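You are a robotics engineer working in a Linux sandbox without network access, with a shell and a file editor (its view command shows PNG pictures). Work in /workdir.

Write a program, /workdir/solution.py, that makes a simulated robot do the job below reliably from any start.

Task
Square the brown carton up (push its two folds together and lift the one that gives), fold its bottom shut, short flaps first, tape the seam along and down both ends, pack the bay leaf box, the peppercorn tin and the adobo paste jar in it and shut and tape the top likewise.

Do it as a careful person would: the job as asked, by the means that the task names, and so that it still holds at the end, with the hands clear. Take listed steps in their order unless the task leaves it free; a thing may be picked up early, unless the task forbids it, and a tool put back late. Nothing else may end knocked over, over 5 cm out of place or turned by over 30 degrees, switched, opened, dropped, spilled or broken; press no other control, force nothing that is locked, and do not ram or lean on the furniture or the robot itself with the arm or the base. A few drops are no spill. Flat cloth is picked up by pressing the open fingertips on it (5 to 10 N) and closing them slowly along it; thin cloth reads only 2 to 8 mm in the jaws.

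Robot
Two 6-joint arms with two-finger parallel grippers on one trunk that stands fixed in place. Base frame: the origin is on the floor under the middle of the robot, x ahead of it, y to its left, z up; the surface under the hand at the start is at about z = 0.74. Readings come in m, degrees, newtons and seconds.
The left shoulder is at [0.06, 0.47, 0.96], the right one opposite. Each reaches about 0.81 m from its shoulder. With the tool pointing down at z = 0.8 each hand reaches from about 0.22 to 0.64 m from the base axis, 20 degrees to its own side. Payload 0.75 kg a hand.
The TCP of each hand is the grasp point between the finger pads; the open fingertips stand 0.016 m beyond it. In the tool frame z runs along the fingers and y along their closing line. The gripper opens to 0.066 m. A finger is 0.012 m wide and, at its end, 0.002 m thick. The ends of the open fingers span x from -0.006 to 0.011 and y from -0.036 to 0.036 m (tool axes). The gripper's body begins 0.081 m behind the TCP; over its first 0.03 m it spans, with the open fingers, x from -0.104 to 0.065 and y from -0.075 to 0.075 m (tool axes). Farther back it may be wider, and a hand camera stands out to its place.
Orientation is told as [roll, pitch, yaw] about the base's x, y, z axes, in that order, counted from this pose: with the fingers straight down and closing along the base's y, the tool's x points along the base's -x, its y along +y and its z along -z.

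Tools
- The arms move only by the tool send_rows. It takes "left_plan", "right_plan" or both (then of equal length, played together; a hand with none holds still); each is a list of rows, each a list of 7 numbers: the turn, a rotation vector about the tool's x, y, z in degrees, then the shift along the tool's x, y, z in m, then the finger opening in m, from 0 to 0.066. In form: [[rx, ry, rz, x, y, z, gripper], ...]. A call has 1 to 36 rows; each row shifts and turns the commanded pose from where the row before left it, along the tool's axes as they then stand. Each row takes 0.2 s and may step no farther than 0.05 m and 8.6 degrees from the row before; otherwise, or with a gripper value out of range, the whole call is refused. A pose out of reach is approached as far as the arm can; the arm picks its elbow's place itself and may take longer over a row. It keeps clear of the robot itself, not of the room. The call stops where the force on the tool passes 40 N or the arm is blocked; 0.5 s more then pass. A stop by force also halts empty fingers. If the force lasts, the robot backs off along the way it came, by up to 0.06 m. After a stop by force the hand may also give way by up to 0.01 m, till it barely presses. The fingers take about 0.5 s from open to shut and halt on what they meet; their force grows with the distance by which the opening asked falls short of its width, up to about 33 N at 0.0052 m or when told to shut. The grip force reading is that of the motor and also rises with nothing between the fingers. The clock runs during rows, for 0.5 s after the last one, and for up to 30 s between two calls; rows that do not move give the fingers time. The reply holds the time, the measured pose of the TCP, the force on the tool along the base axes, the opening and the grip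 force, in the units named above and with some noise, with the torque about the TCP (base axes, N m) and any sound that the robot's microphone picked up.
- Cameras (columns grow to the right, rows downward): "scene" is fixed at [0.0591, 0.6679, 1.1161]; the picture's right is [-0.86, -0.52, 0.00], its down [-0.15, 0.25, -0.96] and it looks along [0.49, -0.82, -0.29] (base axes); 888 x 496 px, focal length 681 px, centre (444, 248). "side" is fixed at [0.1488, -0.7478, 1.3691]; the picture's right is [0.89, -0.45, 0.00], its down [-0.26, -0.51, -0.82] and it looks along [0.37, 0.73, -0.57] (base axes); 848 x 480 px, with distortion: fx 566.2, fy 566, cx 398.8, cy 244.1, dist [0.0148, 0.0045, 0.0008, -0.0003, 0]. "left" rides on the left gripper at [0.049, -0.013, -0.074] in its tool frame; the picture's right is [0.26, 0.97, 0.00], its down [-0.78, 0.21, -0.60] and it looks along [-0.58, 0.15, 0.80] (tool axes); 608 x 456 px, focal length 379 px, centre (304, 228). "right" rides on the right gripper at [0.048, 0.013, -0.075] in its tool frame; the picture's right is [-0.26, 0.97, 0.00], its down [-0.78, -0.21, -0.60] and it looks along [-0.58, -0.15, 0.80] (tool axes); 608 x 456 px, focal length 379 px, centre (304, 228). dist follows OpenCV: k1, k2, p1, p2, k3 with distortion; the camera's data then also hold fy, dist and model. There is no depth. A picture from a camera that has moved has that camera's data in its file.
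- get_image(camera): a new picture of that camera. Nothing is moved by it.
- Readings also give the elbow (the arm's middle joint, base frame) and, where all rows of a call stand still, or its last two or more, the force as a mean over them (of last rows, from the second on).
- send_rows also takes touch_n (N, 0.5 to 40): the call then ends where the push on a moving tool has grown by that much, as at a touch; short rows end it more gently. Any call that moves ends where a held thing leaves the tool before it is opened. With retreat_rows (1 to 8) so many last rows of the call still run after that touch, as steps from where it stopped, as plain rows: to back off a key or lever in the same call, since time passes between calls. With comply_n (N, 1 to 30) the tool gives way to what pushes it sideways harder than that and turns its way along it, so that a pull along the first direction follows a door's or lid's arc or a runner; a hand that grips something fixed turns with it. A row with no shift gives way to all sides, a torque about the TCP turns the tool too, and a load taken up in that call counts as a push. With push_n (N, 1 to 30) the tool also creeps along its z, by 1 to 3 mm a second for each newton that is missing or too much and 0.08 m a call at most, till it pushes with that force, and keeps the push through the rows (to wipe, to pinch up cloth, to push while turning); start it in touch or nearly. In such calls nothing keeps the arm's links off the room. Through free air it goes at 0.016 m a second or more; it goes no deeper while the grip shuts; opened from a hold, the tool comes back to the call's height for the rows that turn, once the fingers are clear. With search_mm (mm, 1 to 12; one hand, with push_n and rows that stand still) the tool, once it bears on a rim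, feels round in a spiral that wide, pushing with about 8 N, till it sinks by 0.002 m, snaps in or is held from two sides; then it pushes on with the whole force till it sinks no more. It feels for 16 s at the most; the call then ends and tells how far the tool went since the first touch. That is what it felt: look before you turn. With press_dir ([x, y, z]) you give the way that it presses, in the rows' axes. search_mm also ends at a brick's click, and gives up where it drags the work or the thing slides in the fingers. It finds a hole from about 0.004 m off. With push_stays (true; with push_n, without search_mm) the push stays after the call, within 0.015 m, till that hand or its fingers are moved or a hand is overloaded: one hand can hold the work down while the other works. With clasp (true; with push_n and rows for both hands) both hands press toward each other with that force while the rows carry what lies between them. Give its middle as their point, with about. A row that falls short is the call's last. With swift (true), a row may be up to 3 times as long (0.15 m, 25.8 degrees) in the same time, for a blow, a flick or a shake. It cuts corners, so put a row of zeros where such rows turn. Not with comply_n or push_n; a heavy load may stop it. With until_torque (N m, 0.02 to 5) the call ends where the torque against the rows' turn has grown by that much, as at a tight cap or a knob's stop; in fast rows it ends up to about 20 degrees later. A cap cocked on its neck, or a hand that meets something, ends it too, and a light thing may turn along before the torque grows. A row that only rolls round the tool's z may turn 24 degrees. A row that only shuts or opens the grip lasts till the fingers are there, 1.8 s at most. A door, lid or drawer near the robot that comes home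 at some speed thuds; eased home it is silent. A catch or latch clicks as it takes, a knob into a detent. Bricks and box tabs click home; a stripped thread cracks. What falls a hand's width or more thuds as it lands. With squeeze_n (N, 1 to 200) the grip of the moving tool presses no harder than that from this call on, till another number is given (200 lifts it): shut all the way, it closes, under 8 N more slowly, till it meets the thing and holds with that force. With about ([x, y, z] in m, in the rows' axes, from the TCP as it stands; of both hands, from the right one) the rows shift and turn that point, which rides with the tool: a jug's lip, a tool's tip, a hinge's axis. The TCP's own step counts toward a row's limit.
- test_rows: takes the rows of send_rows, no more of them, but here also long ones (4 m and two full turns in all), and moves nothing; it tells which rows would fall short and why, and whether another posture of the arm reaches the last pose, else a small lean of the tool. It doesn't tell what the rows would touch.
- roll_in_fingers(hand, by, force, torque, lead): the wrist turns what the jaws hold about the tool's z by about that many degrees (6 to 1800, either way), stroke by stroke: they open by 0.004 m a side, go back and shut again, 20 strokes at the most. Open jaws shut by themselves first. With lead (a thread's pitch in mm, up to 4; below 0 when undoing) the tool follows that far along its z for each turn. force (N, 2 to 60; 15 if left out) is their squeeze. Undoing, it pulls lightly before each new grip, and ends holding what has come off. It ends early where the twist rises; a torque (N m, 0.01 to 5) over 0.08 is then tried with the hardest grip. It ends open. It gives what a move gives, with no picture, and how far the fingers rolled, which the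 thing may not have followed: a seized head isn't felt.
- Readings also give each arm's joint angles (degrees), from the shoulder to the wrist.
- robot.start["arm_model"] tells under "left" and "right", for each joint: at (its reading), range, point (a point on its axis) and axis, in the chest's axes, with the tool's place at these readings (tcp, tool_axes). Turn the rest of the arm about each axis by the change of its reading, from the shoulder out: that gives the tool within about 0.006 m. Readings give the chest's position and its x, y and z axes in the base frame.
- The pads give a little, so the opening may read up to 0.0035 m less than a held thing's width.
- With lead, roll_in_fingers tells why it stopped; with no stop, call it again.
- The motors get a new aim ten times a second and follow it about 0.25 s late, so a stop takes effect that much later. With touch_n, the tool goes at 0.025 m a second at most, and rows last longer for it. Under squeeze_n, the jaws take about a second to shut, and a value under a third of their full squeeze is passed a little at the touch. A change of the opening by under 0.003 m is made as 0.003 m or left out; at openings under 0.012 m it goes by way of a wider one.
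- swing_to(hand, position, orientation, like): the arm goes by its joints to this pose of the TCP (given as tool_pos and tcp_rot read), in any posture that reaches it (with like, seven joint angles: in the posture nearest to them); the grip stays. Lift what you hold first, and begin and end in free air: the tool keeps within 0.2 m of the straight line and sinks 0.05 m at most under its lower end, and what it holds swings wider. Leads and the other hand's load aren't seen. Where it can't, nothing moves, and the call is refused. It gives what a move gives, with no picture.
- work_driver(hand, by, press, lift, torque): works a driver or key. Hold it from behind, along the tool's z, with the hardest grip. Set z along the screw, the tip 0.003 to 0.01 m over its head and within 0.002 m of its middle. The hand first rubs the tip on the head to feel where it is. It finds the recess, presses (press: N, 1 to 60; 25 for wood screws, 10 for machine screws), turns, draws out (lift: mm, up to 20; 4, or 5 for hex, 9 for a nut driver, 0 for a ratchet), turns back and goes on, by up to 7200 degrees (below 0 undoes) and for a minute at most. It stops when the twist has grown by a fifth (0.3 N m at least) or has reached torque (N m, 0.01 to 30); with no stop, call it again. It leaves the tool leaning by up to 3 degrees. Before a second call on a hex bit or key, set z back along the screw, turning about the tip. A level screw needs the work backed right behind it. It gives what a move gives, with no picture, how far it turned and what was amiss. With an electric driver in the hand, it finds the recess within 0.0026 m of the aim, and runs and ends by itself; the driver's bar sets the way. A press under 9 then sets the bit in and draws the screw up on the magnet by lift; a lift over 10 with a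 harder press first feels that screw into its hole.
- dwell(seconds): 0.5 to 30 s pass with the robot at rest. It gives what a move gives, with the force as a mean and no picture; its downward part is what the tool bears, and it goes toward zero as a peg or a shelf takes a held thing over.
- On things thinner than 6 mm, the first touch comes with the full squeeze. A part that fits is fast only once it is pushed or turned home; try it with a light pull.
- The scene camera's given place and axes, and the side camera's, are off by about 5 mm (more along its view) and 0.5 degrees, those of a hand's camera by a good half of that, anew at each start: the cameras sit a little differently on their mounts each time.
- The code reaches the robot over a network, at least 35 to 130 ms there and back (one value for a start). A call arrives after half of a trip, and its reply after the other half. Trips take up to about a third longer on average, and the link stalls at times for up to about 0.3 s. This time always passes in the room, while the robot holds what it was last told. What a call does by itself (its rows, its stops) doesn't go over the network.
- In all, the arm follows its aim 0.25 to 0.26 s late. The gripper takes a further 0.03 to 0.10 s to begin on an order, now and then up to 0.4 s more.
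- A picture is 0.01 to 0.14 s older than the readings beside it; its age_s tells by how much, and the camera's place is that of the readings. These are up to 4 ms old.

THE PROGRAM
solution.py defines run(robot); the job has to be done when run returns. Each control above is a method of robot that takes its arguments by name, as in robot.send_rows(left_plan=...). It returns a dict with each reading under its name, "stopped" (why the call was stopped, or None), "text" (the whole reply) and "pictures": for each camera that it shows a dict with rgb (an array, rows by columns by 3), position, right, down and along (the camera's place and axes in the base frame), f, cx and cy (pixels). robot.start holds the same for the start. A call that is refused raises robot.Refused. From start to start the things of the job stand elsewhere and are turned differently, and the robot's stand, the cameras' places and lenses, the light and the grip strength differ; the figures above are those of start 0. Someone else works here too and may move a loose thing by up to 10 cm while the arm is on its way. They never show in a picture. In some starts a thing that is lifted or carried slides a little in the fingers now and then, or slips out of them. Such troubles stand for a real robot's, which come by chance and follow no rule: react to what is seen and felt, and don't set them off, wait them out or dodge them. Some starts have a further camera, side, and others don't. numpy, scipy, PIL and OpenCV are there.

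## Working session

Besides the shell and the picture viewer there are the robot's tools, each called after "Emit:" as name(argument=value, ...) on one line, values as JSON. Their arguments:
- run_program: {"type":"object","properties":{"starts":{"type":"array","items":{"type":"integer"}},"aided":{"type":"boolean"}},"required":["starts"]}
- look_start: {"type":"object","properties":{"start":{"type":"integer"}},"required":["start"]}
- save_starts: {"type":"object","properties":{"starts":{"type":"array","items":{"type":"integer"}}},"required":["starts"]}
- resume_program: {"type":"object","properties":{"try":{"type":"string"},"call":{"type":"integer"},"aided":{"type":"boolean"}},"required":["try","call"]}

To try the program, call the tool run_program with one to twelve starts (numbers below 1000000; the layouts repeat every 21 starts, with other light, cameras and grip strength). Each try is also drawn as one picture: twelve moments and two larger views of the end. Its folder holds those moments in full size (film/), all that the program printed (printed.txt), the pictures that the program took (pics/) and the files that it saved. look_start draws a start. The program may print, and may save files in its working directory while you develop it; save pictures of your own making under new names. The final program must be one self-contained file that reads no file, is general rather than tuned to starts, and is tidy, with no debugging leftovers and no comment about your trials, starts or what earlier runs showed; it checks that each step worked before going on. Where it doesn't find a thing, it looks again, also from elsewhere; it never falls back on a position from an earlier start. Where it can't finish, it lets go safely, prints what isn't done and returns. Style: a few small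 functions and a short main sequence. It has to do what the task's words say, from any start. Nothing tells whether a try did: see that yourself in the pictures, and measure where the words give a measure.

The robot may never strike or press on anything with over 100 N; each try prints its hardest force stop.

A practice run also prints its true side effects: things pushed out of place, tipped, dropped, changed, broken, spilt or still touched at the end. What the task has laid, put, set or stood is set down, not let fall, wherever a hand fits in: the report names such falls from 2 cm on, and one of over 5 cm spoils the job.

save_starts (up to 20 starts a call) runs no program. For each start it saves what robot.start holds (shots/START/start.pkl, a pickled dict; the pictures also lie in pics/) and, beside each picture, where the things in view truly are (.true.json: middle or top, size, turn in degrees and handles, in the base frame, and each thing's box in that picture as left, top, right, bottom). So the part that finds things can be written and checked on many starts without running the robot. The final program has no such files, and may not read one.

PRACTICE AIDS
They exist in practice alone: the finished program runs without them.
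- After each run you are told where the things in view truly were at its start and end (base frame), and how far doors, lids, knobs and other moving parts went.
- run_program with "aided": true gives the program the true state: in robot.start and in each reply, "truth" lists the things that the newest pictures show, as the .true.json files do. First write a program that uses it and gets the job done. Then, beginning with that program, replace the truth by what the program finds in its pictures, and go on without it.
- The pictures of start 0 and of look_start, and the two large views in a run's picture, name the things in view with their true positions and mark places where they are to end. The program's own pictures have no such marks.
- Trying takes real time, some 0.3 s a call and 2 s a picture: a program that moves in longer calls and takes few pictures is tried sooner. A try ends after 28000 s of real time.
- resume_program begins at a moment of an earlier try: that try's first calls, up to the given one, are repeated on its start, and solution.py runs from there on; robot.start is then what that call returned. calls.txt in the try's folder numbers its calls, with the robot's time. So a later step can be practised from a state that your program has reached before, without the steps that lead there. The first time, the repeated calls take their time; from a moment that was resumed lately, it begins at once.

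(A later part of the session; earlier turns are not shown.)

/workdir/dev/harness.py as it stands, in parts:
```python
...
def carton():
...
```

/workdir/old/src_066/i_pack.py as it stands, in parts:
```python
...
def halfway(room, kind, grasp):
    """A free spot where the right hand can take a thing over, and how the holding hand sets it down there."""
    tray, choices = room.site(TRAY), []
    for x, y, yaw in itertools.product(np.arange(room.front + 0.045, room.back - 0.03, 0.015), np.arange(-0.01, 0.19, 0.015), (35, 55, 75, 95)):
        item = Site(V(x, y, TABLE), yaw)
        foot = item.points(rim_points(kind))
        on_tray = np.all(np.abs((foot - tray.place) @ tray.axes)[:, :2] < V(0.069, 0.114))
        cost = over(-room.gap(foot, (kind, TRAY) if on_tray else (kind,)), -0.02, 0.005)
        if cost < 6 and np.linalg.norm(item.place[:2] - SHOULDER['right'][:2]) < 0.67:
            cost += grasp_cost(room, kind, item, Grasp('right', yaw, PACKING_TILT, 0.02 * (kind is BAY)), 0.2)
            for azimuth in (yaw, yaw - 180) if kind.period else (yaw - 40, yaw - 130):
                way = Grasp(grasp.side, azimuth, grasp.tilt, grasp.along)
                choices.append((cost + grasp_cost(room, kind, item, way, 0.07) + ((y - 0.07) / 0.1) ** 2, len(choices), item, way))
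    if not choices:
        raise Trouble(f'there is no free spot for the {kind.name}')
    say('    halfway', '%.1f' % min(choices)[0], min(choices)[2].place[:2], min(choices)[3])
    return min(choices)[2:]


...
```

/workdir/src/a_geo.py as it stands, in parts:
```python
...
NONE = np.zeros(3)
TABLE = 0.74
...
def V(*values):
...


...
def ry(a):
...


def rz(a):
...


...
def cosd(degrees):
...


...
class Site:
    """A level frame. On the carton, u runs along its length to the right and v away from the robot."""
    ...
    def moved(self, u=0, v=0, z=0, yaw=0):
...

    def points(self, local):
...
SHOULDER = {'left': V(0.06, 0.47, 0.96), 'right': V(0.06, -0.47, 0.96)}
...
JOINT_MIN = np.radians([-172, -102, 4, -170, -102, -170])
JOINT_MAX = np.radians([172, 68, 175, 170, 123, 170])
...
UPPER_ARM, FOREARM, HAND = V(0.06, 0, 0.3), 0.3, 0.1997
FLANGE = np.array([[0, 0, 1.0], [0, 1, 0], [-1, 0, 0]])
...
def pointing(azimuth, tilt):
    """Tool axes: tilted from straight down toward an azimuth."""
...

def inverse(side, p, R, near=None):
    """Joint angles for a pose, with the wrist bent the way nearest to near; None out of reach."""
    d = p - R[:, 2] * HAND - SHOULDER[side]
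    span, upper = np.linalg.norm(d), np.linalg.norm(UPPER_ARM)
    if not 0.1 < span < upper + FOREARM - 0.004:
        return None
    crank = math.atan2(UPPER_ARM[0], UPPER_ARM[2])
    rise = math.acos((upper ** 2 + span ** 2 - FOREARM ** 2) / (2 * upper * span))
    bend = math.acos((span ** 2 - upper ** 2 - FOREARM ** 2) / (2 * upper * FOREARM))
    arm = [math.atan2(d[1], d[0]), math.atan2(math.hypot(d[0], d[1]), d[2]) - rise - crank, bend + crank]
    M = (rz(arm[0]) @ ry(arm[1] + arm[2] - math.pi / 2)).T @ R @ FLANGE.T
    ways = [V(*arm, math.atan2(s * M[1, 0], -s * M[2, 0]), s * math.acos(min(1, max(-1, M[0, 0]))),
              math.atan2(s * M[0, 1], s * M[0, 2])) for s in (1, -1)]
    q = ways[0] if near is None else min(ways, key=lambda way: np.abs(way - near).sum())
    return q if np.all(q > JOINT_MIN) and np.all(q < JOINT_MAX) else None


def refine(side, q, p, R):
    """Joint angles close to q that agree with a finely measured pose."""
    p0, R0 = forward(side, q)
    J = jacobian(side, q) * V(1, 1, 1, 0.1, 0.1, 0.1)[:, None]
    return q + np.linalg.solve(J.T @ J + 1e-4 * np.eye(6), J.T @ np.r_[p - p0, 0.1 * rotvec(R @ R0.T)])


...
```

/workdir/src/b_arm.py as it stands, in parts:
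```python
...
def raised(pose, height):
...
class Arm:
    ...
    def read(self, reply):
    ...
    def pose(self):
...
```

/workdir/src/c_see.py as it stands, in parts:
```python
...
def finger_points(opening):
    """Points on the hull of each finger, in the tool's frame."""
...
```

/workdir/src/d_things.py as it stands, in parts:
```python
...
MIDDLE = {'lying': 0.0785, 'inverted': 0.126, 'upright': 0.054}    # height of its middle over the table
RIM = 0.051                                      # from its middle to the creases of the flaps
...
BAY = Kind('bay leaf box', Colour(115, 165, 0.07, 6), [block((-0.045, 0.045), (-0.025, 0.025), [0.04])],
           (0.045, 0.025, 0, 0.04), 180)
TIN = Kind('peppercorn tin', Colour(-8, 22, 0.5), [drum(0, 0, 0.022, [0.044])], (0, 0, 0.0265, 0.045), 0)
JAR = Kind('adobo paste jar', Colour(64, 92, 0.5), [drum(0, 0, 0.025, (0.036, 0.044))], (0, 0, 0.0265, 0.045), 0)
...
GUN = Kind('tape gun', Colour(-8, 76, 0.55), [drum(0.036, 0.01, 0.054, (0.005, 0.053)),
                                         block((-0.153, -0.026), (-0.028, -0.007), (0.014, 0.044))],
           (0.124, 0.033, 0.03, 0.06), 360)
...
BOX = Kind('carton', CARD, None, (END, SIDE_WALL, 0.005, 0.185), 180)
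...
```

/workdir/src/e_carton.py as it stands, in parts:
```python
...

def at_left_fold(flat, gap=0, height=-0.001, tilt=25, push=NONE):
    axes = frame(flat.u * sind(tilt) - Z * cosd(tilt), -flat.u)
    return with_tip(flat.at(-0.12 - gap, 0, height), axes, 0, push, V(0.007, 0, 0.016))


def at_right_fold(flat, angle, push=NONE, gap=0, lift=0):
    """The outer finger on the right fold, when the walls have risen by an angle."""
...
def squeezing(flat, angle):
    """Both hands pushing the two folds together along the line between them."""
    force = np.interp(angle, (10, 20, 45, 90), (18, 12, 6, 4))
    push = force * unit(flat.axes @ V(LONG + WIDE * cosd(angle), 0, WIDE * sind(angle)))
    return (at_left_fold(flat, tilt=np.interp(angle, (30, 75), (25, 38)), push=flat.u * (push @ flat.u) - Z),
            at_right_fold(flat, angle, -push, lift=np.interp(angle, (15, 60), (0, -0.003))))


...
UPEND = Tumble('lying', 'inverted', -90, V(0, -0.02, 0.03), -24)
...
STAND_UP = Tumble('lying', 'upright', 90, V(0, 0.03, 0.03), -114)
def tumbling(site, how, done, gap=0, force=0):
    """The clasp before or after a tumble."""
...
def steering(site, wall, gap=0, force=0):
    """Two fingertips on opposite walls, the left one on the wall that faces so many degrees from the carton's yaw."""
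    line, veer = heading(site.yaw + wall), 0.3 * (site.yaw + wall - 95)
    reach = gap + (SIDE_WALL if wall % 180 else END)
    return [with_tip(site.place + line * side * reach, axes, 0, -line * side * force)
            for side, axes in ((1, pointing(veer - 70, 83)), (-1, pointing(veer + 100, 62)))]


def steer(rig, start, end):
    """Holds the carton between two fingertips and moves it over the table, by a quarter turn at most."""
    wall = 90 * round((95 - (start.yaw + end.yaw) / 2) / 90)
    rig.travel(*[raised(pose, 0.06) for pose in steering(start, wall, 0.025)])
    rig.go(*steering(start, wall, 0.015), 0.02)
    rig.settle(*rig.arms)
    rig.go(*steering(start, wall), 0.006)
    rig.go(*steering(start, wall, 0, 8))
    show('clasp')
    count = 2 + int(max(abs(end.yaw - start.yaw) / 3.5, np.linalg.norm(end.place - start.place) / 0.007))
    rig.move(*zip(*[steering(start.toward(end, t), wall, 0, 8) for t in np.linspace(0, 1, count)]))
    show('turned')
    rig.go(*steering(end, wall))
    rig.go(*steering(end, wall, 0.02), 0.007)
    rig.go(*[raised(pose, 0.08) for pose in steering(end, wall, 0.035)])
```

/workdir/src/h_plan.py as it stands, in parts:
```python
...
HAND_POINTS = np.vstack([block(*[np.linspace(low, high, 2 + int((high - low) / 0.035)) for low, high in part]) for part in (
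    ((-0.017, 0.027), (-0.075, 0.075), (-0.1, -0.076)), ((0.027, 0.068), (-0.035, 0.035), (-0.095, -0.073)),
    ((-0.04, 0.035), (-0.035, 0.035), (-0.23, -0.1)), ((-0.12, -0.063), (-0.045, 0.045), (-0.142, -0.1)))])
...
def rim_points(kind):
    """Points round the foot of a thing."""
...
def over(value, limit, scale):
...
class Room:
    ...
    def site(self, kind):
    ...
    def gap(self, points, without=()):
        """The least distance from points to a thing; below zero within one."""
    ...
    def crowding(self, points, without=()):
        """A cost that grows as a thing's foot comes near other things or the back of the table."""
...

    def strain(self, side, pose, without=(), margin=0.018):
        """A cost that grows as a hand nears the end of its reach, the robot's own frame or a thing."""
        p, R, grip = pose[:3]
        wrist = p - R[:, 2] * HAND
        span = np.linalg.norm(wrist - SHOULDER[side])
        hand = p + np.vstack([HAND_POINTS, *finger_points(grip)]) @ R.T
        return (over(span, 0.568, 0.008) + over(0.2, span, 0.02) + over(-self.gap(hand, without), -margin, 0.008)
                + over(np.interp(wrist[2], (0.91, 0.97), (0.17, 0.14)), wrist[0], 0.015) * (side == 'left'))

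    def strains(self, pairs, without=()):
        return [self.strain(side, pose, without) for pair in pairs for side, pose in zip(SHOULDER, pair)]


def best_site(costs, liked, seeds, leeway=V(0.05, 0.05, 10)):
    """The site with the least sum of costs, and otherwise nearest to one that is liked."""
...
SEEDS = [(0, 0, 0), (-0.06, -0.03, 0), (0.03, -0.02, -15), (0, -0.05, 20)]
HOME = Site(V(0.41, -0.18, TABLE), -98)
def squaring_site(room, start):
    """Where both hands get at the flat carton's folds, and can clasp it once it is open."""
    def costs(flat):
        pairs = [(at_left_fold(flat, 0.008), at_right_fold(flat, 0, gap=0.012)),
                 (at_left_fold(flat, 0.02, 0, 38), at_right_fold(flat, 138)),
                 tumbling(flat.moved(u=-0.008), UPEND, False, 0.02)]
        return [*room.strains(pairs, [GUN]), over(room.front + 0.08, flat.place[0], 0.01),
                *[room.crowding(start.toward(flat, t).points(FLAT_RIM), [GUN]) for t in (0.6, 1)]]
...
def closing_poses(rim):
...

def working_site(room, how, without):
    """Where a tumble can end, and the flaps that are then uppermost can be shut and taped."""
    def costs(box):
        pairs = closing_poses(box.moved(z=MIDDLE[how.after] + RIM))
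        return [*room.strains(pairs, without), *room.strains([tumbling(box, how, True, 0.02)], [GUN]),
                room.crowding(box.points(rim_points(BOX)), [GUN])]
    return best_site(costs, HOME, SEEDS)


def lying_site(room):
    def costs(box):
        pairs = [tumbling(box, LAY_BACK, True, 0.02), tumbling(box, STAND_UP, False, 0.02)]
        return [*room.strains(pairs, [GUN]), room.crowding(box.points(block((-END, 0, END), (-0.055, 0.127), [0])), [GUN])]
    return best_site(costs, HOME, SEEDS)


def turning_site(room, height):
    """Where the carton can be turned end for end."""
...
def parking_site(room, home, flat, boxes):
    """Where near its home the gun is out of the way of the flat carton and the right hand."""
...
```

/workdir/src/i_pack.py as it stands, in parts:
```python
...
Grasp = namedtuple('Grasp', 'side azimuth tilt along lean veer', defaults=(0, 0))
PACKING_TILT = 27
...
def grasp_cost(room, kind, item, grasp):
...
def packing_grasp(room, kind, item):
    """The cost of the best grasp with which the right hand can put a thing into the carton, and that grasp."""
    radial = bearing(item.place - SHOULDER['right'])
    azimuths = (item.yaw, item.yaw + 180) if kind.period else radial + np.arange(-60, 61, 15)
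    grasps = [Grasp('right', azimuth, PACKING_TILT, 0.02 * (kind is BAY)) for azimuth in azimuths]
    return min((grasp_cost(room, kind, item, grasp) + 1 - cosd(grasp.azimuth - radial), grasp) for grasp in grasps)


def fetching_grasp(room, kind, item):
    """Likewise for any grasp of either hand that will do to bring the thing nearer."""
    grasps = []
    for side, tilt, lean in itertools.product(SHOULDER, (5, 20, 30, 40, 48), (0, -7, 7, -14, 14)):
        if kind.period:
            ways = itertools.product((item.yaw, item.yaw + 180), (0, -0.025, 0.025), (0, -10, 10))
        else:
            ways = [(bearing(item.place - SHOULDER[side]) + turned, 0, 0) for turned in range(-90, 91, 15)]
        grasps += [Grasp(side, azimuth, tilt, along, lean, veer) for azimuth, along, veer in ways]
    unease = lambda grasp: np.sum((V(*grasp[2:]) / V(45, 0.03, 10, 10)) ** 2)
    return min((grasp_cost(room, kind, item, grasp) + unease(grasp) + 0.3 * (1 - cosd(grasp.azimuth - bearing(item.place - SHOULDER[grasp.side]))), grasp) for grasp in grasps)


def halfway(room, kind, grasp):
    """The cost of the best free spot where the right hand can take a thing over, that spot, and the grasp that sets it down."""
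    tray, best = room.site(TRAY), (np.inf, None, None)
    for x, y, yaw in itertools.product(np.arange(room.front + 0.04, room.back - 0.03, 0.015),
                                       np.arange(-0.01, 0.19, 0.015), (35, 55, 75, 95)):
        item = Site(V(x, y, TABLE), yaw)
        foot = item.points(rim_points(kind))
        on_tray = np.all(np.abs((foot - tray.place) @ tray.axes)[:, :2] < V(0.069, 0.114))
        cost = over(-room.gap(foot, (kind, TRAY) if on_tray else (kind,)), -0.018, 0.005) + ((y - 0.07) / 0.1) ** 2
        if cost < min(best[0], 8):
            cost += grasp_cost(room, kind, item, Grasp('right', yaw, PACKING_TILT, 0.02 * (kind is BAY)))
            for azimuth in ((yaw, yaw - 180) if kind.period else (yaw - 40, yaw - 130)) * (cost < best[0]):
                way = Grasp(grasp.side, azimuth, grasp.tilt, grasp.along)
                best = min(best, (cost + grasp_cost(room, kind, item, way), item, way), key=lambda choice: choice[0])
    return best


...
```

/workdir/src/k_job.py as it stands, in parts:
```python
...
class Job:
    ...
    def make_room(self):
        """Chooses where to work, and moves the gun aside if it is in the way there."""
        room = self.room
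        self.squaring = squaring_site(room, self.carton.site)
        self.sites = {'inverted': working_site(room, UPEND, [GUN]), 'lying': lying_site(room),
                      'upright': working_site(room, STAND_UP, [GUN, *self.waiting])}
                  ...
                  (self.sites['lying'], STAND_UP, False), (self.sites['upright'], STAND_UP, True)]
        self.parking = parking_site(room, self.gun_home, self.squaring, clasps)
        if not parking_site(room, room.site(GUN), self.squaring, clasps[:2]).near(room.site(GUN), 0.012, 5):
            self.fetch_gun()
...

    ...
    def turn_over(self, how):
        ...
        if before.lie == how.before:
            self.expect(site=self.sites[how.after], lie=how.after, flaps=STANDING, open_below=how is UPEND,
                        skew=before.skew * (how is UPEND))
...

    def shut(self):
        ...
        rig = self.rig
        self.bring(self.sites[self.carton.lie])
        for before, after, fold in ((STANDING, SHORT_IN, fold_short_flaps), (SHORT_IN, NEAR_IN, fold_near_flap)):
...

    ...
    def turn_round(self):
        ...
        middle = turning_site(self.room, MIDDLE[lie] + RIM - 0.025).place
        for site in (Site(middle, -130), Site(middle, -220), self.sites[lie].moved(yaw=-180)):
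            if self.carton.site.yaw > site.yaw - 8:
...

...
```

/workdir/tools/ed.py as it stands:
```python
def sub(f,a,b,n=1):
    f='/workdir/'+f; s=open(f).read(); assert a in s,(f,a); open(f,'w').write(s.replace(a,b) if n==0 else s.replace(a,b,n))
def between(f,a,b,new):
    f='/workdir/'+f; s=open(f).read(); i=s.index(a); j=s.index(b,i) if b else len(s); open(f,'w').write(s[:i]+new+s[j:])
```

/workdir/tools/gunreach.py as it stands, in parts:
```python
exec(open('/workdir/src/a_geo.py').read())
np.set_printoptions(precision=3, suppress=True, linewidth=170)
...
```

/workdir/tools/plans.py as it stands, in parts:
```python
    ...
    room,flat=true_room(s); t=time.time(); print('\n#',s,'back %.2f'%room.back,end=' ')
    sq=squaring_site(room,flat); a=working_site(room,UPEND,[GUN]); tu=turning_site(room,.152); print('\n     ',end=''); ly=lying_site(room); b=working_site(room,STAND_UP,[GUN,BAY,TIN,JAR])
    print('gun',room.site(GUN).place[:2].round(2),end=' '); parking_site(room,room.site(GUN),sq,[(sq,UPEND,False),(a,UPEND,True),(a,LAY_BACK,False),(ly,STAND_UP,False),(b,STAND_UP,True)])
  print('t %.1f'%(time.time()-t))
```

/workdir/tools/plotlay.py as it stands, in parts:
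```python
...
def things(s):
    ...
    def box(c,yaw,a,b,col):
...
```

```bash
cd /workdir; python3 - <<'E'
exec(open('tools/ed.py').read())
sub('src/i_pack.py','''            for azimuth in ((yaw, yaw - 180) if kind.period else (yaw - 40, yaw - 130)) * (cost < best[0]):
''','''            for azimuth in (yaw, yaw - 180) if kind.period else (yaw - 40, yaw - 130):
''')
E
(python3 tools/dry2.py "range(0,21,2)" > /tmp/d0.txt 2>&1 &); python3 tools/dry2.py "range(1,21,2)" > /tmp/d1.txt 2>&1; sleep 25; cat /tmp/d0.txt /tmp/d1.txt | cut -c1-700; python3 tools/plans.py | grep -A1 -E "^# (8|9|12|14|17|11) "
```

```text
# 0 t 1045 calls 470 
# 2 t 1044 calls 470 
# 4 t 1074 calls 470 
# 6 t 1032 calls 470 
# 8 t 1033 calls 470 stand:tumble:114 l adobo paste jar 2; stand:tumble:116 l adobo paste jar 2; stand:tumble:117 l adobo paste jar 5; pack3:pick:80 r span 0.595; pack3:pick:81 r span 0.587; pack3:pick:90 r span 0.595; pack3:put_in:114 r span 0.588
# 10 t 1073 calls 471 
# 12 t 1014 calls 470 
# 14 t 988 calls 444 square:square:60 l bay leaf box 5; square:square:68 l peppercorn tin -2; stand:tumble:114 l peppercorn tin 2; stand:tumble:116 l peppercorn tin 2; stand:tumble:117 l peppercorn tin 2 adobo paste jar 5; pack1:pick:85 r peppercorn tin 5
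# 16 t 1003 calls 455 pack1:put_down:98 l carton 14
# 18 t 1052 calls 470 pack3:put_down:98 l carton 12
# 20 t 1040 calls 454 
# 1 t 1040 calls 454 
# 3 t 1030 calls 454 pack3:pick:80 l span 0.597; pack3:pick:81 l span 0.595; pack3:pick:83 l span 0.593; pack3:pick:85 l span 0.593; pack3:pick:87 l span 0.593; pack3:pick:90 l span 0.597; pack3:put_down:98 l span 0.590
# 5 t 1031 calls 470 
# 7 t 1018 calls 454 
# 9 t 1054 calls 470 
# 11 t 1006 calls 454 
# 13 t 1060 calls 470 
# 15 t 1042 calls 454 pack1:put_down:98 l carton 2
# 17 t 1019 calls 458 square:square:60 l bay leaf box -8; square:square:68 l bay leaf box -7
# 19 t 1057 calls 454 
# 8 back 0.63 [ 0.378 -0.16 ] -63 cost 3.8 {} |[ 0.406 -0.185] -98 cost 0.0 {} |[ 0.41 -0.18] -98 cost 0.0 {} |
     [ 0.41 -0.18] -98 cost 0.0 {} |[ 0.429 -0.159] -101 cost 0.4 {} |gun [ 0.46 -0.55] [ 0.456 -0.654] 0 cost 1.2 {} |
# 9 back 0.63 [ 0.378 -0.205] -86 cost 4.1 {} |[ 0.387 -0.206] -101 cost 0.6 {} |[ 0.395 -0.221] -97 cost 0.8 {} |
     [ 0.41 -0.18] -98 cost 0.0 {} |[ 0.399 -0.206] -100 cost 2.5 {10: 1.8} |gun [ 0.49 -0.64] [ 0.486 -0.673] 0 cost 0.1 {} |
--
# 11 back 0.66 [ 0.381 -0.108] -86 cost 0.4 {} |[ 0.406 -0.185] -98 cost 0.0 {} |[ 0.41 -0.18] -98 cost 0.0 {} |
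     [ 0.41 -0.18] -98 cost 0.0 {} |[ 0.41  -0.188] -98 cost 0.0 {} |gun [ 0.52 -0.66] [ 0.524 -0.656] 17 cost 0.0 {} |
# 12 back 0.65 [ 0.381 -0.148] -79 cost 1.5 {} |[ 0.406 -0.185] -98 cost 0.0 {} |[ 0.41 -0.18] -98 cost 0.0 {} |
     [ 0.41 -0.18] -98 cost 0.0 {} |[ 0.406 -0.202] -99 cost 1.1 {10: 0.8} |gun [ 0.45 -0.62] [ 0.45  -0.655] 0 cost 0.1 {} |
--
# 14 back 0.64 [ 0.408 -0.211] -83 cost 7.3 {2: 2.7} |[ 0.406 -0.185] -98 cost 0.0 {} |[ 0.414 -0.18 ] -98 cost 0.0 {} |
     [ 0.41 -0.18] -98 cost 0.0 {} |[ 0.41  -0.181] -98 cost 3.9 {10: 3.9} |gun [ 0.41 -0.55] [ 0.408 -0.673] 16 cost 1.5 {} |
--
# 17 back 0.55 [ 0.407 -0.186] -93 cost 8.0 {2: 5.2} |[ 0.406 -0.185] -98 cost 0.0 {} |[ 0.406 -0.18 ] -98 cost 0.0 {} |
     [ 0.402 -0.18 ] -97 cost 0.0 {} |[ 0.413 -0.176] -99 cost 0.0 {} |gun [ 0.35 -0.59] [ 0.346 -0.684] 15 cost 0.8 {} |
```

```bash
cd /workdir; python3 - <<'E'
exec(open('tools/ed.py').read())
sub('src/e_carton.py','height=-0.001, tilt=25, push=NONE','height=-0.001, tilt=32, push=NONE')
sub('src/e_carton.py','tilt=np.interp(angle, (30, 75), (25, 38))','tilt=np.interp(angle, (30, 75), (32, 38))')
sub('src/h_plan.py','(at_left_fold(flat, 0.02, 0, 38), at_right_fold(flat, 138))','(at_left_fold(flat, 0.028, 0.004, 38), at_right_fold(flat, 138))')
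between('src/h_plan.py','def working_site','def lying_site','''def closing_site(room, lie, without):
    """Where the upper flaps can be shut and taped."""
    def costs(box):
        return [*room.strains(closing_poses(box.moved(z=MIDDLE[lie] + RIM)), without),
                room.crowding(box.points(rim_points(BOX)), without)]
    return best_site(costs, HOME, SEEDS)


def landing_site(room, how, liked, free):
    """Where near a liked site a tumble can end, with some free space between the carton and other things."""
    def costs(box):
        foot = box.points(rim_points(BOX))
        return [*room.strains([tumbling(box, how, True, gap) for gap in (0, 0.035)], [GUN]), room.crowding(foot, [GUN]),
                over(-room.gap(foot, [GUN]), -free, 0.015)]
    return best_site(costs, liked, SEEDS[:1], V(0.04, 0.05, 8))


''')
sub('src/i_pack.py','(0, -7, 7, -14, 14)','(0, -7, 7, -14, 14, -20, 20)')
sub('src/i_pack.py','(0, -0.025, 0.025), (0, -10, 10))','(0, -0.025, 0.025), (0, -12, 12))')
between('src/k_job.py',"        self.sites = {'inverted'","        self.parking =","""        self.closing = {'inverted': closing_site(room, 'inverted', [GUN]),
                        'upright': closing_site(room, 'upright', [GUN, *self.waiting])}
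        self.landing = {'inverted': landing_site(room, UPEND, self.closing['inverted'], 0), 'lying': lying_site(room),
                        'upright': landing_site(room, STAND_UP, self.closing['upright'], 0.07)}
        clasps = [(self.squaring, UPEND, False), (self.landing['inverted'], UPEND, True),
                  (self.landing['lying'], STAND_UP, False), (self.landing['upright'], STAND_UP, True)]
""")
sub('src/k_job.py','self.sites[how.after]','self.landing[how.after]',0)
sub('src/k_job.py','self.sites[self.carton.lie]','self.closing[self.carton.lie]')
sub('src/k_job.py','self.sites[lie]','self.closing[lie]')
s=open('tools/plans.py').read()
i=s.index("    sq=squaring_site"); j=s.index("  print('t %.1f'")
s=s[:i]+"""    sq=squaring_site(room,flat); a=closing_site(room,'inverted',[GUN]); a=landing_site(room,UPEND,a,0); tu=turning_site(room,.152); print('\\n     ',end=''); ly=lying_site(room); b=closing_site(room,'upright',[GUN,BAY,TIN,JAR]); b=landing_site(room,STAND_UP,b,.07)
    print('gun',room.site(GUN).place[:2].round(2),end=' '); parking_site(room,room.site(GUN),sq,[(sq,UPEND,False),(a,UPEND,True),(ly,STAND_UP,False),(b,STAND_UP,True)])
"""+s[j:]
open('tools/plans.py','w').write(s)
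E
cat > dry <<'E'
#!/bin/sh
cd /workdir; python3 tools/dry2.py "range(0,21,2)" $1 > /tmp/d0.txt 2>&1 & python3 tools/dry2.py "range(1,21,2)" $1 > /tmp/d1.txt 2>&1; wait; cat /tmp/d0.txt /tmp/d1.txt | cut -c1-600
E
chmod +x dry; ./dry
```

```text
# 0 t 1045 calls 470 
# 2 t 1044 calls 470 
# 4 t 1050 calls 470 
# 6 t 1032 calls 470 
   unreachable upend:tumble:118 left [ 0.4641 -0.0024  0.9919] span 0.528
FAILED upend ['le "/workdir/src/b_arm.py", line 147, in move', 'File "/workdir/src/b_arm.py", line 79, in row', 'le "/workdir/src/b_arm.py", line 65, in solve'] the left hand cannot reach [ 0.464 -0.002  0.992]
# 8 t 167 calls 72 square:square:60 l j5 4; square:square:68 l jump 24 j5 3
# 10 t 1073 calls 471 
# 12 t 1036 calls 479 t_tape1:carton_views:103 l carton 1; t_tape1:carton_views:103 r carton 2
   unreachable t_spin:steer:140 left [ 0.4551 -0.1343  0.8239] span 0.563
FAILED t_spin ['le "/workdir/src/b_arm.py", line 147, in move', 'File "/workdir/src/b_arm.py", line 79, in row', 'le "/workdir/src/b_arm.py", line 65, in solve'] the left hand cannot reach [ 0.455 -0.134  0.824]
# 14 t 897 calls 408 square:square:68 l peppercorn tin 3 adobo paste jar 3; pack1:pick:85 r peppercorn tin 5; t_tape1:carton_views:103 r carton -15
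# 16 t 1028 calls 464 t_tape1:carton_views:103 l carton 2; t_tape1:carton_views:103 r carton -5
# 18 t 1052 calls 470 pack3:put_down:98 l carton 12
# 20 t 1040 calls 454 
# 1 t 1030 calls 463 pack1:put_down:98 l carton 8; t_tape1:carton_views:103 l carton 2; t_tape1:carton_views:103 r carton -4
# 3 t 1025 calls 463 t_tape1:carton_views:103 l carton -3; t_tape1:carton_views:103 r carton 2
# 5 t 1070 calls 479 t_tape1:steer:133 l carton -11; t_tape1:carton_views:103 l carton -7; t_tape1:carton_views:103 r carton 9
# 7 t 1041 calls 463 
   unreachable t_spin:steer:140 left [ 0.4512 -0.1375  0.8239] span 0.563
FAILED t_spin ['le "/workdir/src/b_arm.py", line 147, in move', 'File "/workdir/src/b_arm.py", line 79, in row', 'le "/workdir/src/b_arm.py", line 65, in solve'] the left hand cannot reach [ 0.451 -0.138  0.824]
# 9 t 929 calls 409 t_tape1:carton_views:103 r carton -16
# 11 t 1051 calls 463 t_tape1:carton_views:103 l carton -8; t_tape1:carton_views:103 r carton 13
# 13 t 1057 calls 479 t_tape1:carton_views:103 l carton 0; t_tape1:carton_views:103 r carton 0
# 15 t 1060 calls 463 stand:carton_views:103 l carton 7; t_tape1:steer:133 l carton -8; t_tape1:carton_views:103 l carton 14; t_tape1:carton_views:103 r carton -15
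   unreachable t_spin:steer:140 left [ 0.4827 -0.1074  0.8239] span 0.561
FAILED t_spin ['le "/workdir/src/b_arm.py", line 147, in move', 'File "/workdir/src/b_arm.py", line 79, in row', 'le "/workdir/src/b_arm.py", line 65, in solve'] the left hand cannot reach [ 0.483 -0.107  0.824]
# 17 t 906 calls 413 square:square:60 l bay leaf box 5; square:square:68 l tray 2
# 19 t 1030 calls 454 
```

```bash
cd /workdir; python3 - <<'E'
exec(open('tools/ed.py').read())
sub('src/e_carton.py',"((1, pointing(veer - 70, 83)), (-1, pointing(veer + 100, 62)))","((1, pointing(veer / 2 - 76, 83)), (-1, pointing(veer + 100, 62)))")
sub('src/e_carton.py',"raised(pose, 0.06) for pose in steering(start, wall, 0.025)","raised(pose, 0.13) for pose in steering(start, wall, 0.03)")
sub('src/e_carton.py',"raised(pose, 0.08) for pose in steering(end, wall, 0.035)","raised(pose, 0.14) for pose in steering(end, wall, 0.035)")
between('src/h_plan.py','    def strain(self','    def strains','''    def strain(self, side, pose, without=(), margin=0.018):
        """A cost that grows as a hand nears the end of its reach, a straight wrist, the robot's own frame or a thing."""
        p, R, grip = pose[:3]
        wrist = p - R[:, 2] * HAND
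        span, q = np.linalg.norm(wrist - SHOULDER[side]), inverse(side, p, R)
        hand = p + np.vstack([HAND_POINTS, *finger_points(grip)]) @ R.T
        return (over(span, 0.568, 0.008) + over(0.2, span, 0.02) + over(0.3, 1 if q is None else q[4], 0.05)
                + over(np.interp(wrist[2], (0.91, 0.97), (0.17, 0.14)), wrist[0], 0.015) * (side == 'left')
                + over(-self.gap(hand, without), -margin, 0.008))

''')
E
./dry; python3 tools/plans.py | grep -A1 -E "^# (8|9|14|17) "
```

```text
# 0 t 1053 calls 470 
# 2 t 1052 calls 470 
# 4 t 1057 calls 470 
# 6 t 1040 calls 470 
   unreachable t_spin:steer:140 left [ 0.4894 -0.1006  0.8239] span 0.561
FAILED t_spin ['le "/workdir/src/b_arm.py", line 147, in move', 'File "/workdir/src/b_arm.py", line 79, in row', 'le "/workdir/src/b_arm.py", line 65, in solve'] the left hand cannot reach [ 0.489 -0.101  0.824]
# 8 t 907 calls 412 pack3:pick:80 r span 0.595; pack3:pick:81 r span 0.587; pack3:pick:90 r span 0.595; pack3:put_in:114 r span 0.588
# 10 t 1081 calls 471 
# 12 t 1045 calls 479 
   unreachable t_spin:steer:140 left [ 0.4774 -0.1225  0.8239] span 0.568
FAILED t_spin ['le "/workdir/src/b_arm.py", line 147, in move', 'File "/workdir/src/b_arm.py", line 79, in row', 'le "/workdir/src/b_arm.py", line 65, in solve'] the left hand cannot reach [ 0.477 -0.123  0.824]
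# 14 t 883 calls 399 square:square:68 l peppercorn tin 3 adobo paste jar 3; pack1:pick:85 r peppercorn tin 5
# 16 t 1035 calls 464 
# 18 t 1060 calls 470 pack3:put_down:98 l carton 12
# 20 t 1048 calls 454 
# 1 t 1038 calls 463 pack1:put_down:98 l carton 8
# 3 t 1034 calls 463 
# 5 t 1078 calls 479 
# 7 t 1051 calls 463 
   unreachable t_spin:steer:140 left [ 0.451  -0.1375  0.8239] span 0.561
FAILED t_spin ['le "/workdir/src/b_arm.py", line 147, in move', 'File "/workdir/src/b_arm.py", line 79, in row', 'le "/workdir/src/b_arm.py", line 65, in solve'] the left hand cannot reach [ 0.451 -0.138  0.824]
# 9 t 935 calls 409 
# 11 t 1060 calls 463 
# 13 t 1065 calls 479 
# 15 t 1069 calls 463 stand:carton_views:103 l carton 7
   unreachable t_spin:steer:140 left [ 0.4894 -0.1141  0.8239] span 0.57
FAILED t_spin ['le "/workdir/src/b_arm.py", line 147, in move', 'File "/workdir/src/b_arm.py", line 79, in row', 'le "/workdir/src/b_arm.py", line 65, in solve'] the left hand cannot reach [ 0.489 -0.114  0.824]
# 17 t 912 calls 413 square:square:60 l bay leaf box 5; square:square:68 l tray 2
# 19 t 1038 calls 454 
# 8 back 0.63 [ 0.374 -0.196] -79 cost 4.1 {} |[ 0.406 -0.185] -98 cost 0.0 {} |[ 0.406 -0.185] -98 cost 0.0 {} |[ 0.41 -0.18] -98 cost 0.0 {} |
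     [ 0.41 -0.18] -98 cost 0.0 {} |[ 0.41 -0.18] -98 cost 0.0 {} |[ 0.429 -0.206] -106 cost 1.5 {} |gun [ 0.46 -0.55] [ 0.456 -0.654] 0 cost 1.2 {} |
# 9 back 0.63 [ 0.389 -0.205] -83 cost 4.2 {} |[ 0.387 -0.206] -101 cost 0.6 {} |[ 0.387 -0.21 ] -101 cost 0.0 {} |[ 0.395 -0.221] -97 cost 0.8 {} |
     [ 0.41 -0.18] -98 cost 0.0 {} |[ 0.399 -0.206] -100 cost 0.6 {} |[ 0.384 -0.251] -98 cost 1.2 {} |gun [ 0.49 -0.64] [ 0.486 -0.677] 0 cost 0.2 {} |
--
# 14 back 0.64 [ 0.423 -0.2  ] -95 cost 9.5 {0: 2.5, 2: 3.6} |[ 0.406 -0.185] -98 cost 0.0 {} |[ 0.406 -0.185] -98 cost 0.0 {} |[ 0.414 -0.18 ] -98 cost 0.0 {} |
     [ 0.41 -0.18] -98 cost 0.0 {} |[ 0.41  -0.181] -98 cost 0.0 {} |[ 0.414 -0.241] -102 cost 1.7 {} |gun [ 0.41 -0.55] [ 0.408 -0.673] 16 cost 1.5 {} |
--
# 17 back 0.55 [ 0.4   -0.178] -103 cost 7.9 {0: 2.1, 2: 3.8} |[ 0.406 -0.185] -98 cost 0.0 {} |[ 0.406 -0.185] -98 cost 0.0 {} |[ 0.406 -0.18 ] -98 cost 0.0 {} |
     [ 0.402 -0.18 ] -97 cost 0.0 {} |[ 0.41 -0.18] -98 cost 0.0 {} |[ 0.437 -0.236] -100 cost 1.8 {} |gun [ 0.35 -0.59] [ 0.346 -0.684] 15 cost 0.8 {} |
```

```bash
cd /workdir; cat > /tmp/c.py <<'E'
exec(open('/workdir/tools/lib.py').read())
for x,y in ((.41,-.18),(.39,-.21),(.43,-.16)):
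  for yaw,wall in ((-100,180),(-130,180),(-130,270),(-150,270),(-175,270),(-220,270),(-220,360),(-250,360),(-280,360)):
    out=[]
    for side,pose in zip(SHOULDER,steering(Site(V(x,y,TABLE+.08),yaw),wall,0.0)):
        JOINT_MIN[3],JOINT_MAX[3]=-4,4
        q=inverse(side,*pose[:2]); out.append(None if q is None else np.degrees(q).round().astype(int))
    print(x,y,yaw,wall,*out)
E
python3 /tmp/c.py; python3 tools/dry2.py "[8]" v | cut -c1-250
```

```text
0.41 -0.18 -100 180 [ -45   55   88 -137   53  155] [  -2   31  121   70   69 -150]
0.41 -0.18 -130 180 [ -42   64   65 -120   49  137] [   3   24  139   87   61 -160]
0.41 -0.18 -130 270 None [   8   48   83   59   83 -133]
0.41 -0.18 -150 270 [ -57   53   91 -160   49  168] [   5   42   95   62   77 -137]
0.41 -0.18 -175 270 [ -51   55   87 -147   49  160] [   4   35  111   69   71 -144]
0.41 -0.18 -220 270 [ -45   64   64 -123   46  139] [   8   26  133   90   60 -156]
0.41 -0.18 -220 360 None [   5   51   75   57   87 -130]
0.41 -0.18 -250 360 [ -53   50   99 -155   55  167] [   0   40   99   61   78 -140]
0.41 -0.18 -280 360 [ -45   55   88 -137   53  155] [  -2   31  121   70   69 -150]
0.39 -0.21 -100 180 [ -50   56   85 -141   50  156] [  -7   29  125   66   70 -153]
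0.39 -0.21 -130 180 [ -45   65   62 -123   46  138] [  -4   23  143   82   63 -164]
0.39 -0.21 -130 270 None [   4   44   90   57   83 -137]
0.39 -0.21 -150 270 None [   2   39  101   60   78 -141]
0.39 -0.21 -175 270 [ -55   56   83 -151   46  161] [  -1   33  116   66   72 -147]
0.39 -0.21 -220 270 [ -49   66   60 -126   43  139] [   2   24  138   86   62 -160]
0.39 -0.21 -220 360 None [   2   48   82   55   87 -135]
0.39 -0.21 -250 360 [ -58   51   96 -160   52  169] [  -4   38  104   59   79 -143]
0.39 -0.21 -280 360 [ -50   56   85 -141   50  156] [  -7   29  125   66   70 -153]
0.43 -0.16 -100 180 [ -42   55   87 -133   54  153] [   1   33  116   71   68 -146]
0.43 -0.16 -130 180 [ -39   65   64 -117   51  135] [   7   26  134   89   60 -157]
0.43 -0.16 -130 270 None [  10   51   75   60   84 -128]
0.43 -0.16 -150 270 [ -53   53   93 -156   50  166] [   7   45   89   63   78 -133]
0.43 -0.16 -175 270 [ -48   55   87 -143   51  158] [   6   37  105   69   70 -140]
0.43 -0.16 -220 270 [ -42   65   64 -120   48  137] [  11   28  128   91   59 -153]
0.43 -0.16 -220 360 None [   7   55   66   58   88 -125]
0.43 -0.16 -250 360 [ -50   50  100 -151   56  166] [   2   43   93   62   78 -136]
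0.43 -0.16 -280 360 [ -42   55   87 -133   54  153] [   1   33  116   71   68 -146]
    route bay leaf box 1000.3 Grasp(side='right', azimuth=16.0, tilt=27, along=0.02, lean=0, veer=0) None
    route peppercorn tin 15.2 Grasp(side='left', azimuth=-45.862823017081034, tilt=5, along=0, lean=0, veer=0) (array([0.36, 0.11]), Grasp(side='left', azimuth=-75, tilt=5, along=0, lean=0, veer=0))
    route adobo paste jar 0.1 Grasp(side='right', azimuth=np.float64(56.84207611532777), tilt=27, along=0.0, lean=0, veer=0) None
    route bay leaf box 22.7 Grasp(side='left', azimuth=16.0, tilt=5, along=0, lean=0, veer=0) (array([0.39 , 0.065]), Grasp(side='left', azimuth=35, tilt=5, along=0, lean=0, veer=0))
    route peppercorn tin 3.0 Grasp(side='left', azimuth=-45.862823017081034, tilt=5, along=0, lean=0, veer=0) (array([0.36 , 0.065]), Grasp(side='left', azimuth=-5, tilt=5, along=0, lean=0, veer=0))
    route bay leaf box 1000.3 Grasp(side='right', azimuth=16.0, tilt=27, along=0.02, lean=0, veer=0) None
    route peppercorn tin 0.0 Grasp(side='right', azimuth=np.float64(60.71857293894098), tilt=27, along=0.0, lean=0, veer=0) None
    route bay leaf box 14.7 Grasp(side='left', azimuth=16.0, tilt=5, along=0, lean=0, veer=0) (array([0.39 , 0.065]), Grasp(side='left', azimuth=35, tilt=5, along=0, lean=0, veer=0))
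    route bay leaf box 11.6 Grasp(side='right', azimuth=35.0, tilt=27, along=0.02, lean=0, veer=0) None
   unreachable t_spin:steer:140 left [ 0.4894 -0.1006  0.8239] span 0.561
FAILED t_spin ['le "/workdir/src/b_arm.py", line 147, in move', 'File "/workdir/src/b_arm.py", line 79, in row', 'le "/workdir/src/b_arm.py", line 65, in solve'] the left hand cannot reach [ 0.489 -0.101  0.824]
# 8 t 907 calls 412 pack3:pick:80 r span 0.595; pack3:pick:81 r span 0.587; pack3:pick:90 r span 0.595; pack3:put_in:114 r span 0.588
```

```bash
cd /workdir; python3 - <<'E'
exec(open('tools/ed.py').read())
sub('src/e_carton.py',"pointing(veer / 2 - 76, 83)","pointing(veer - 72, 72)")
between('src/a_geo.py','def inverse(','def refine','''def posture(side, p, R, near=None):
    """Joint angles for a pose, with the wrist bent the way nearest to near; None out of reach."""
    d = p - R[:, 2] * HAND - SHOULDER[side]
    span, upper = np.linalg.norm(d), np.linalg.norm(UPPER_ARM)
    if not 0.1 < span < upper + FOREARM - 0.004:
        return None
    crank = math.atan2(UPPER_ARM[0], UPPER_ARM[2])
    rise = math.acos((upper ** 2 + span ** 2 - FOREARM ** 2) / (2 * upper * span))
    bend = math.acos((span ** 2 - upper ** 2 - FOREARM ** 2) / (2 * upper * FOREARM))
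    arm = [math.atan2(d[1], d[0]), math.atan2(math.hypot(d[0], d[1]), d[2]) - rise - crank, bend + crank]
    M = (rz(arm[0]) @ ry(arm[1] + arm[2] - math.pi / 2)).T @ R @ FLANGE.T
    ways = [V(*arm, math.atan2(s * M[1, 0], -s * M[2, 0]), s * math.acos(min(1, max(-1, M[0, 0]))),
              math.atan2(s * M[0, 1], s * M[0, 2])) for s in (1, -1)]
    return ways[0] if near is None else min(ways, key=lambda way: np.abs(way - near).sum())


def inverse(side, p, R, near=None):
    """Likewise, but None also beyond the joints' limits."""
    q = posture(side, p, R, near)
    return q if q is not None and np.all(q > JOINT_MIN) and np.all(q < JOINT_MAX) else None


''')
sub('src/h_plan.py','''        span, q = np.linalg.norm(wrist - SHOULDER[side]), inverse(side, p, R)
''','''        span, q = np.linalg.norm(wrist - SHOULDER[side]), posture(side, p, R)
''')
sub('src/h_plan.py','''        return (over(span, 0.568, 0.008) + over(0.2, span, 0.02) + over(0.3, 1 if q is None else q[4], 0.05)
''','''        joints = 30 if q is None else over(0.3, q[4], 0.05) + over(q[1], JOINT_MAX[1] - 0.06, 0.02)
        return (joints + over(span, 0.568, 0.008) + over(0.2, span, 0.02)
''')
between('src/i_pack.py',"    grasps = [Grasp('right', azimuth, PACKING_TILT",'def fetching_grasp','''    grasps = [Grasp('right', azimuth, PACKING_TILT + more, 0.02 * (kind is BAY)) for azimuth in azimuths for more in (0, 7, 14)]
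    unease = lambda grasp: 1 - cosd(grasp.azimuth - radial) + over(grasp.tilt, PACKING_TILT, 7)
    return min((grasp_cost(room, kind, item, grasp) + unease(grasp), grasp) for grasp in grasps)


''')
sub('src/i_pack.py',"""            cost += grasp_cost(room, kind, item, Grasp('right', yaw, PACKING_TILT, 0.02 * (kind is BAY)))
""","""            cost += min(grasp_cost(room, kind, item, Grasp('right', yaw, PACKING_TILT + more, 0.02 * (kind is BAY))) + more / 7
                        for more in (0, 7))
""")
E
time ./dry
```

```text
# 0 t 1053 calls 470 b_spin:steer:134 l j5 12
# 2 t 1052 calls 470 
# 4 t 1056 calls 470 
# 6 t 1040 calls 470 
# 8 t 1005 calls 453 pack1:pick:87 r adobo paste jar -3; pack1:pick:89 r adobo paste jar 3
# 10 t 1081 calls 471 
# 12 t 1023 calls 466 
# 14 t 1006 calls 453 b_spin:steer:134 l j5 11; pack1:pick:87 r peppercorn tin 5
# 16 t 1038 calls 464 
# 18 t 1060 calls 470 pack3:put_down:100 l carton 12
# 20 t 1048 calls 454 
# 1 t 1038 calls 463 b_spin:steer:134 l j5 12; pack1:put_down:100 l carton 8
# 3 t 1033 calls 463 
# 5 t 1078 calls 479 
# 7 t 1050 calls 463 
# 9 t 1053 calls 463 
# 11 t 1059 calls 463 
# 13 t 1066 calls 479 
# 15 t 1070 calls 463 stand:carton_views:103 l carton 7
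# 17 t 1014 calls 454 square:square:60 l bay leaf box 5; square:square:68 l tray 2
# 19 t 1037 calls 454 
real	1m34.600s
user	2m55.142s
sys	0m0.222s
```

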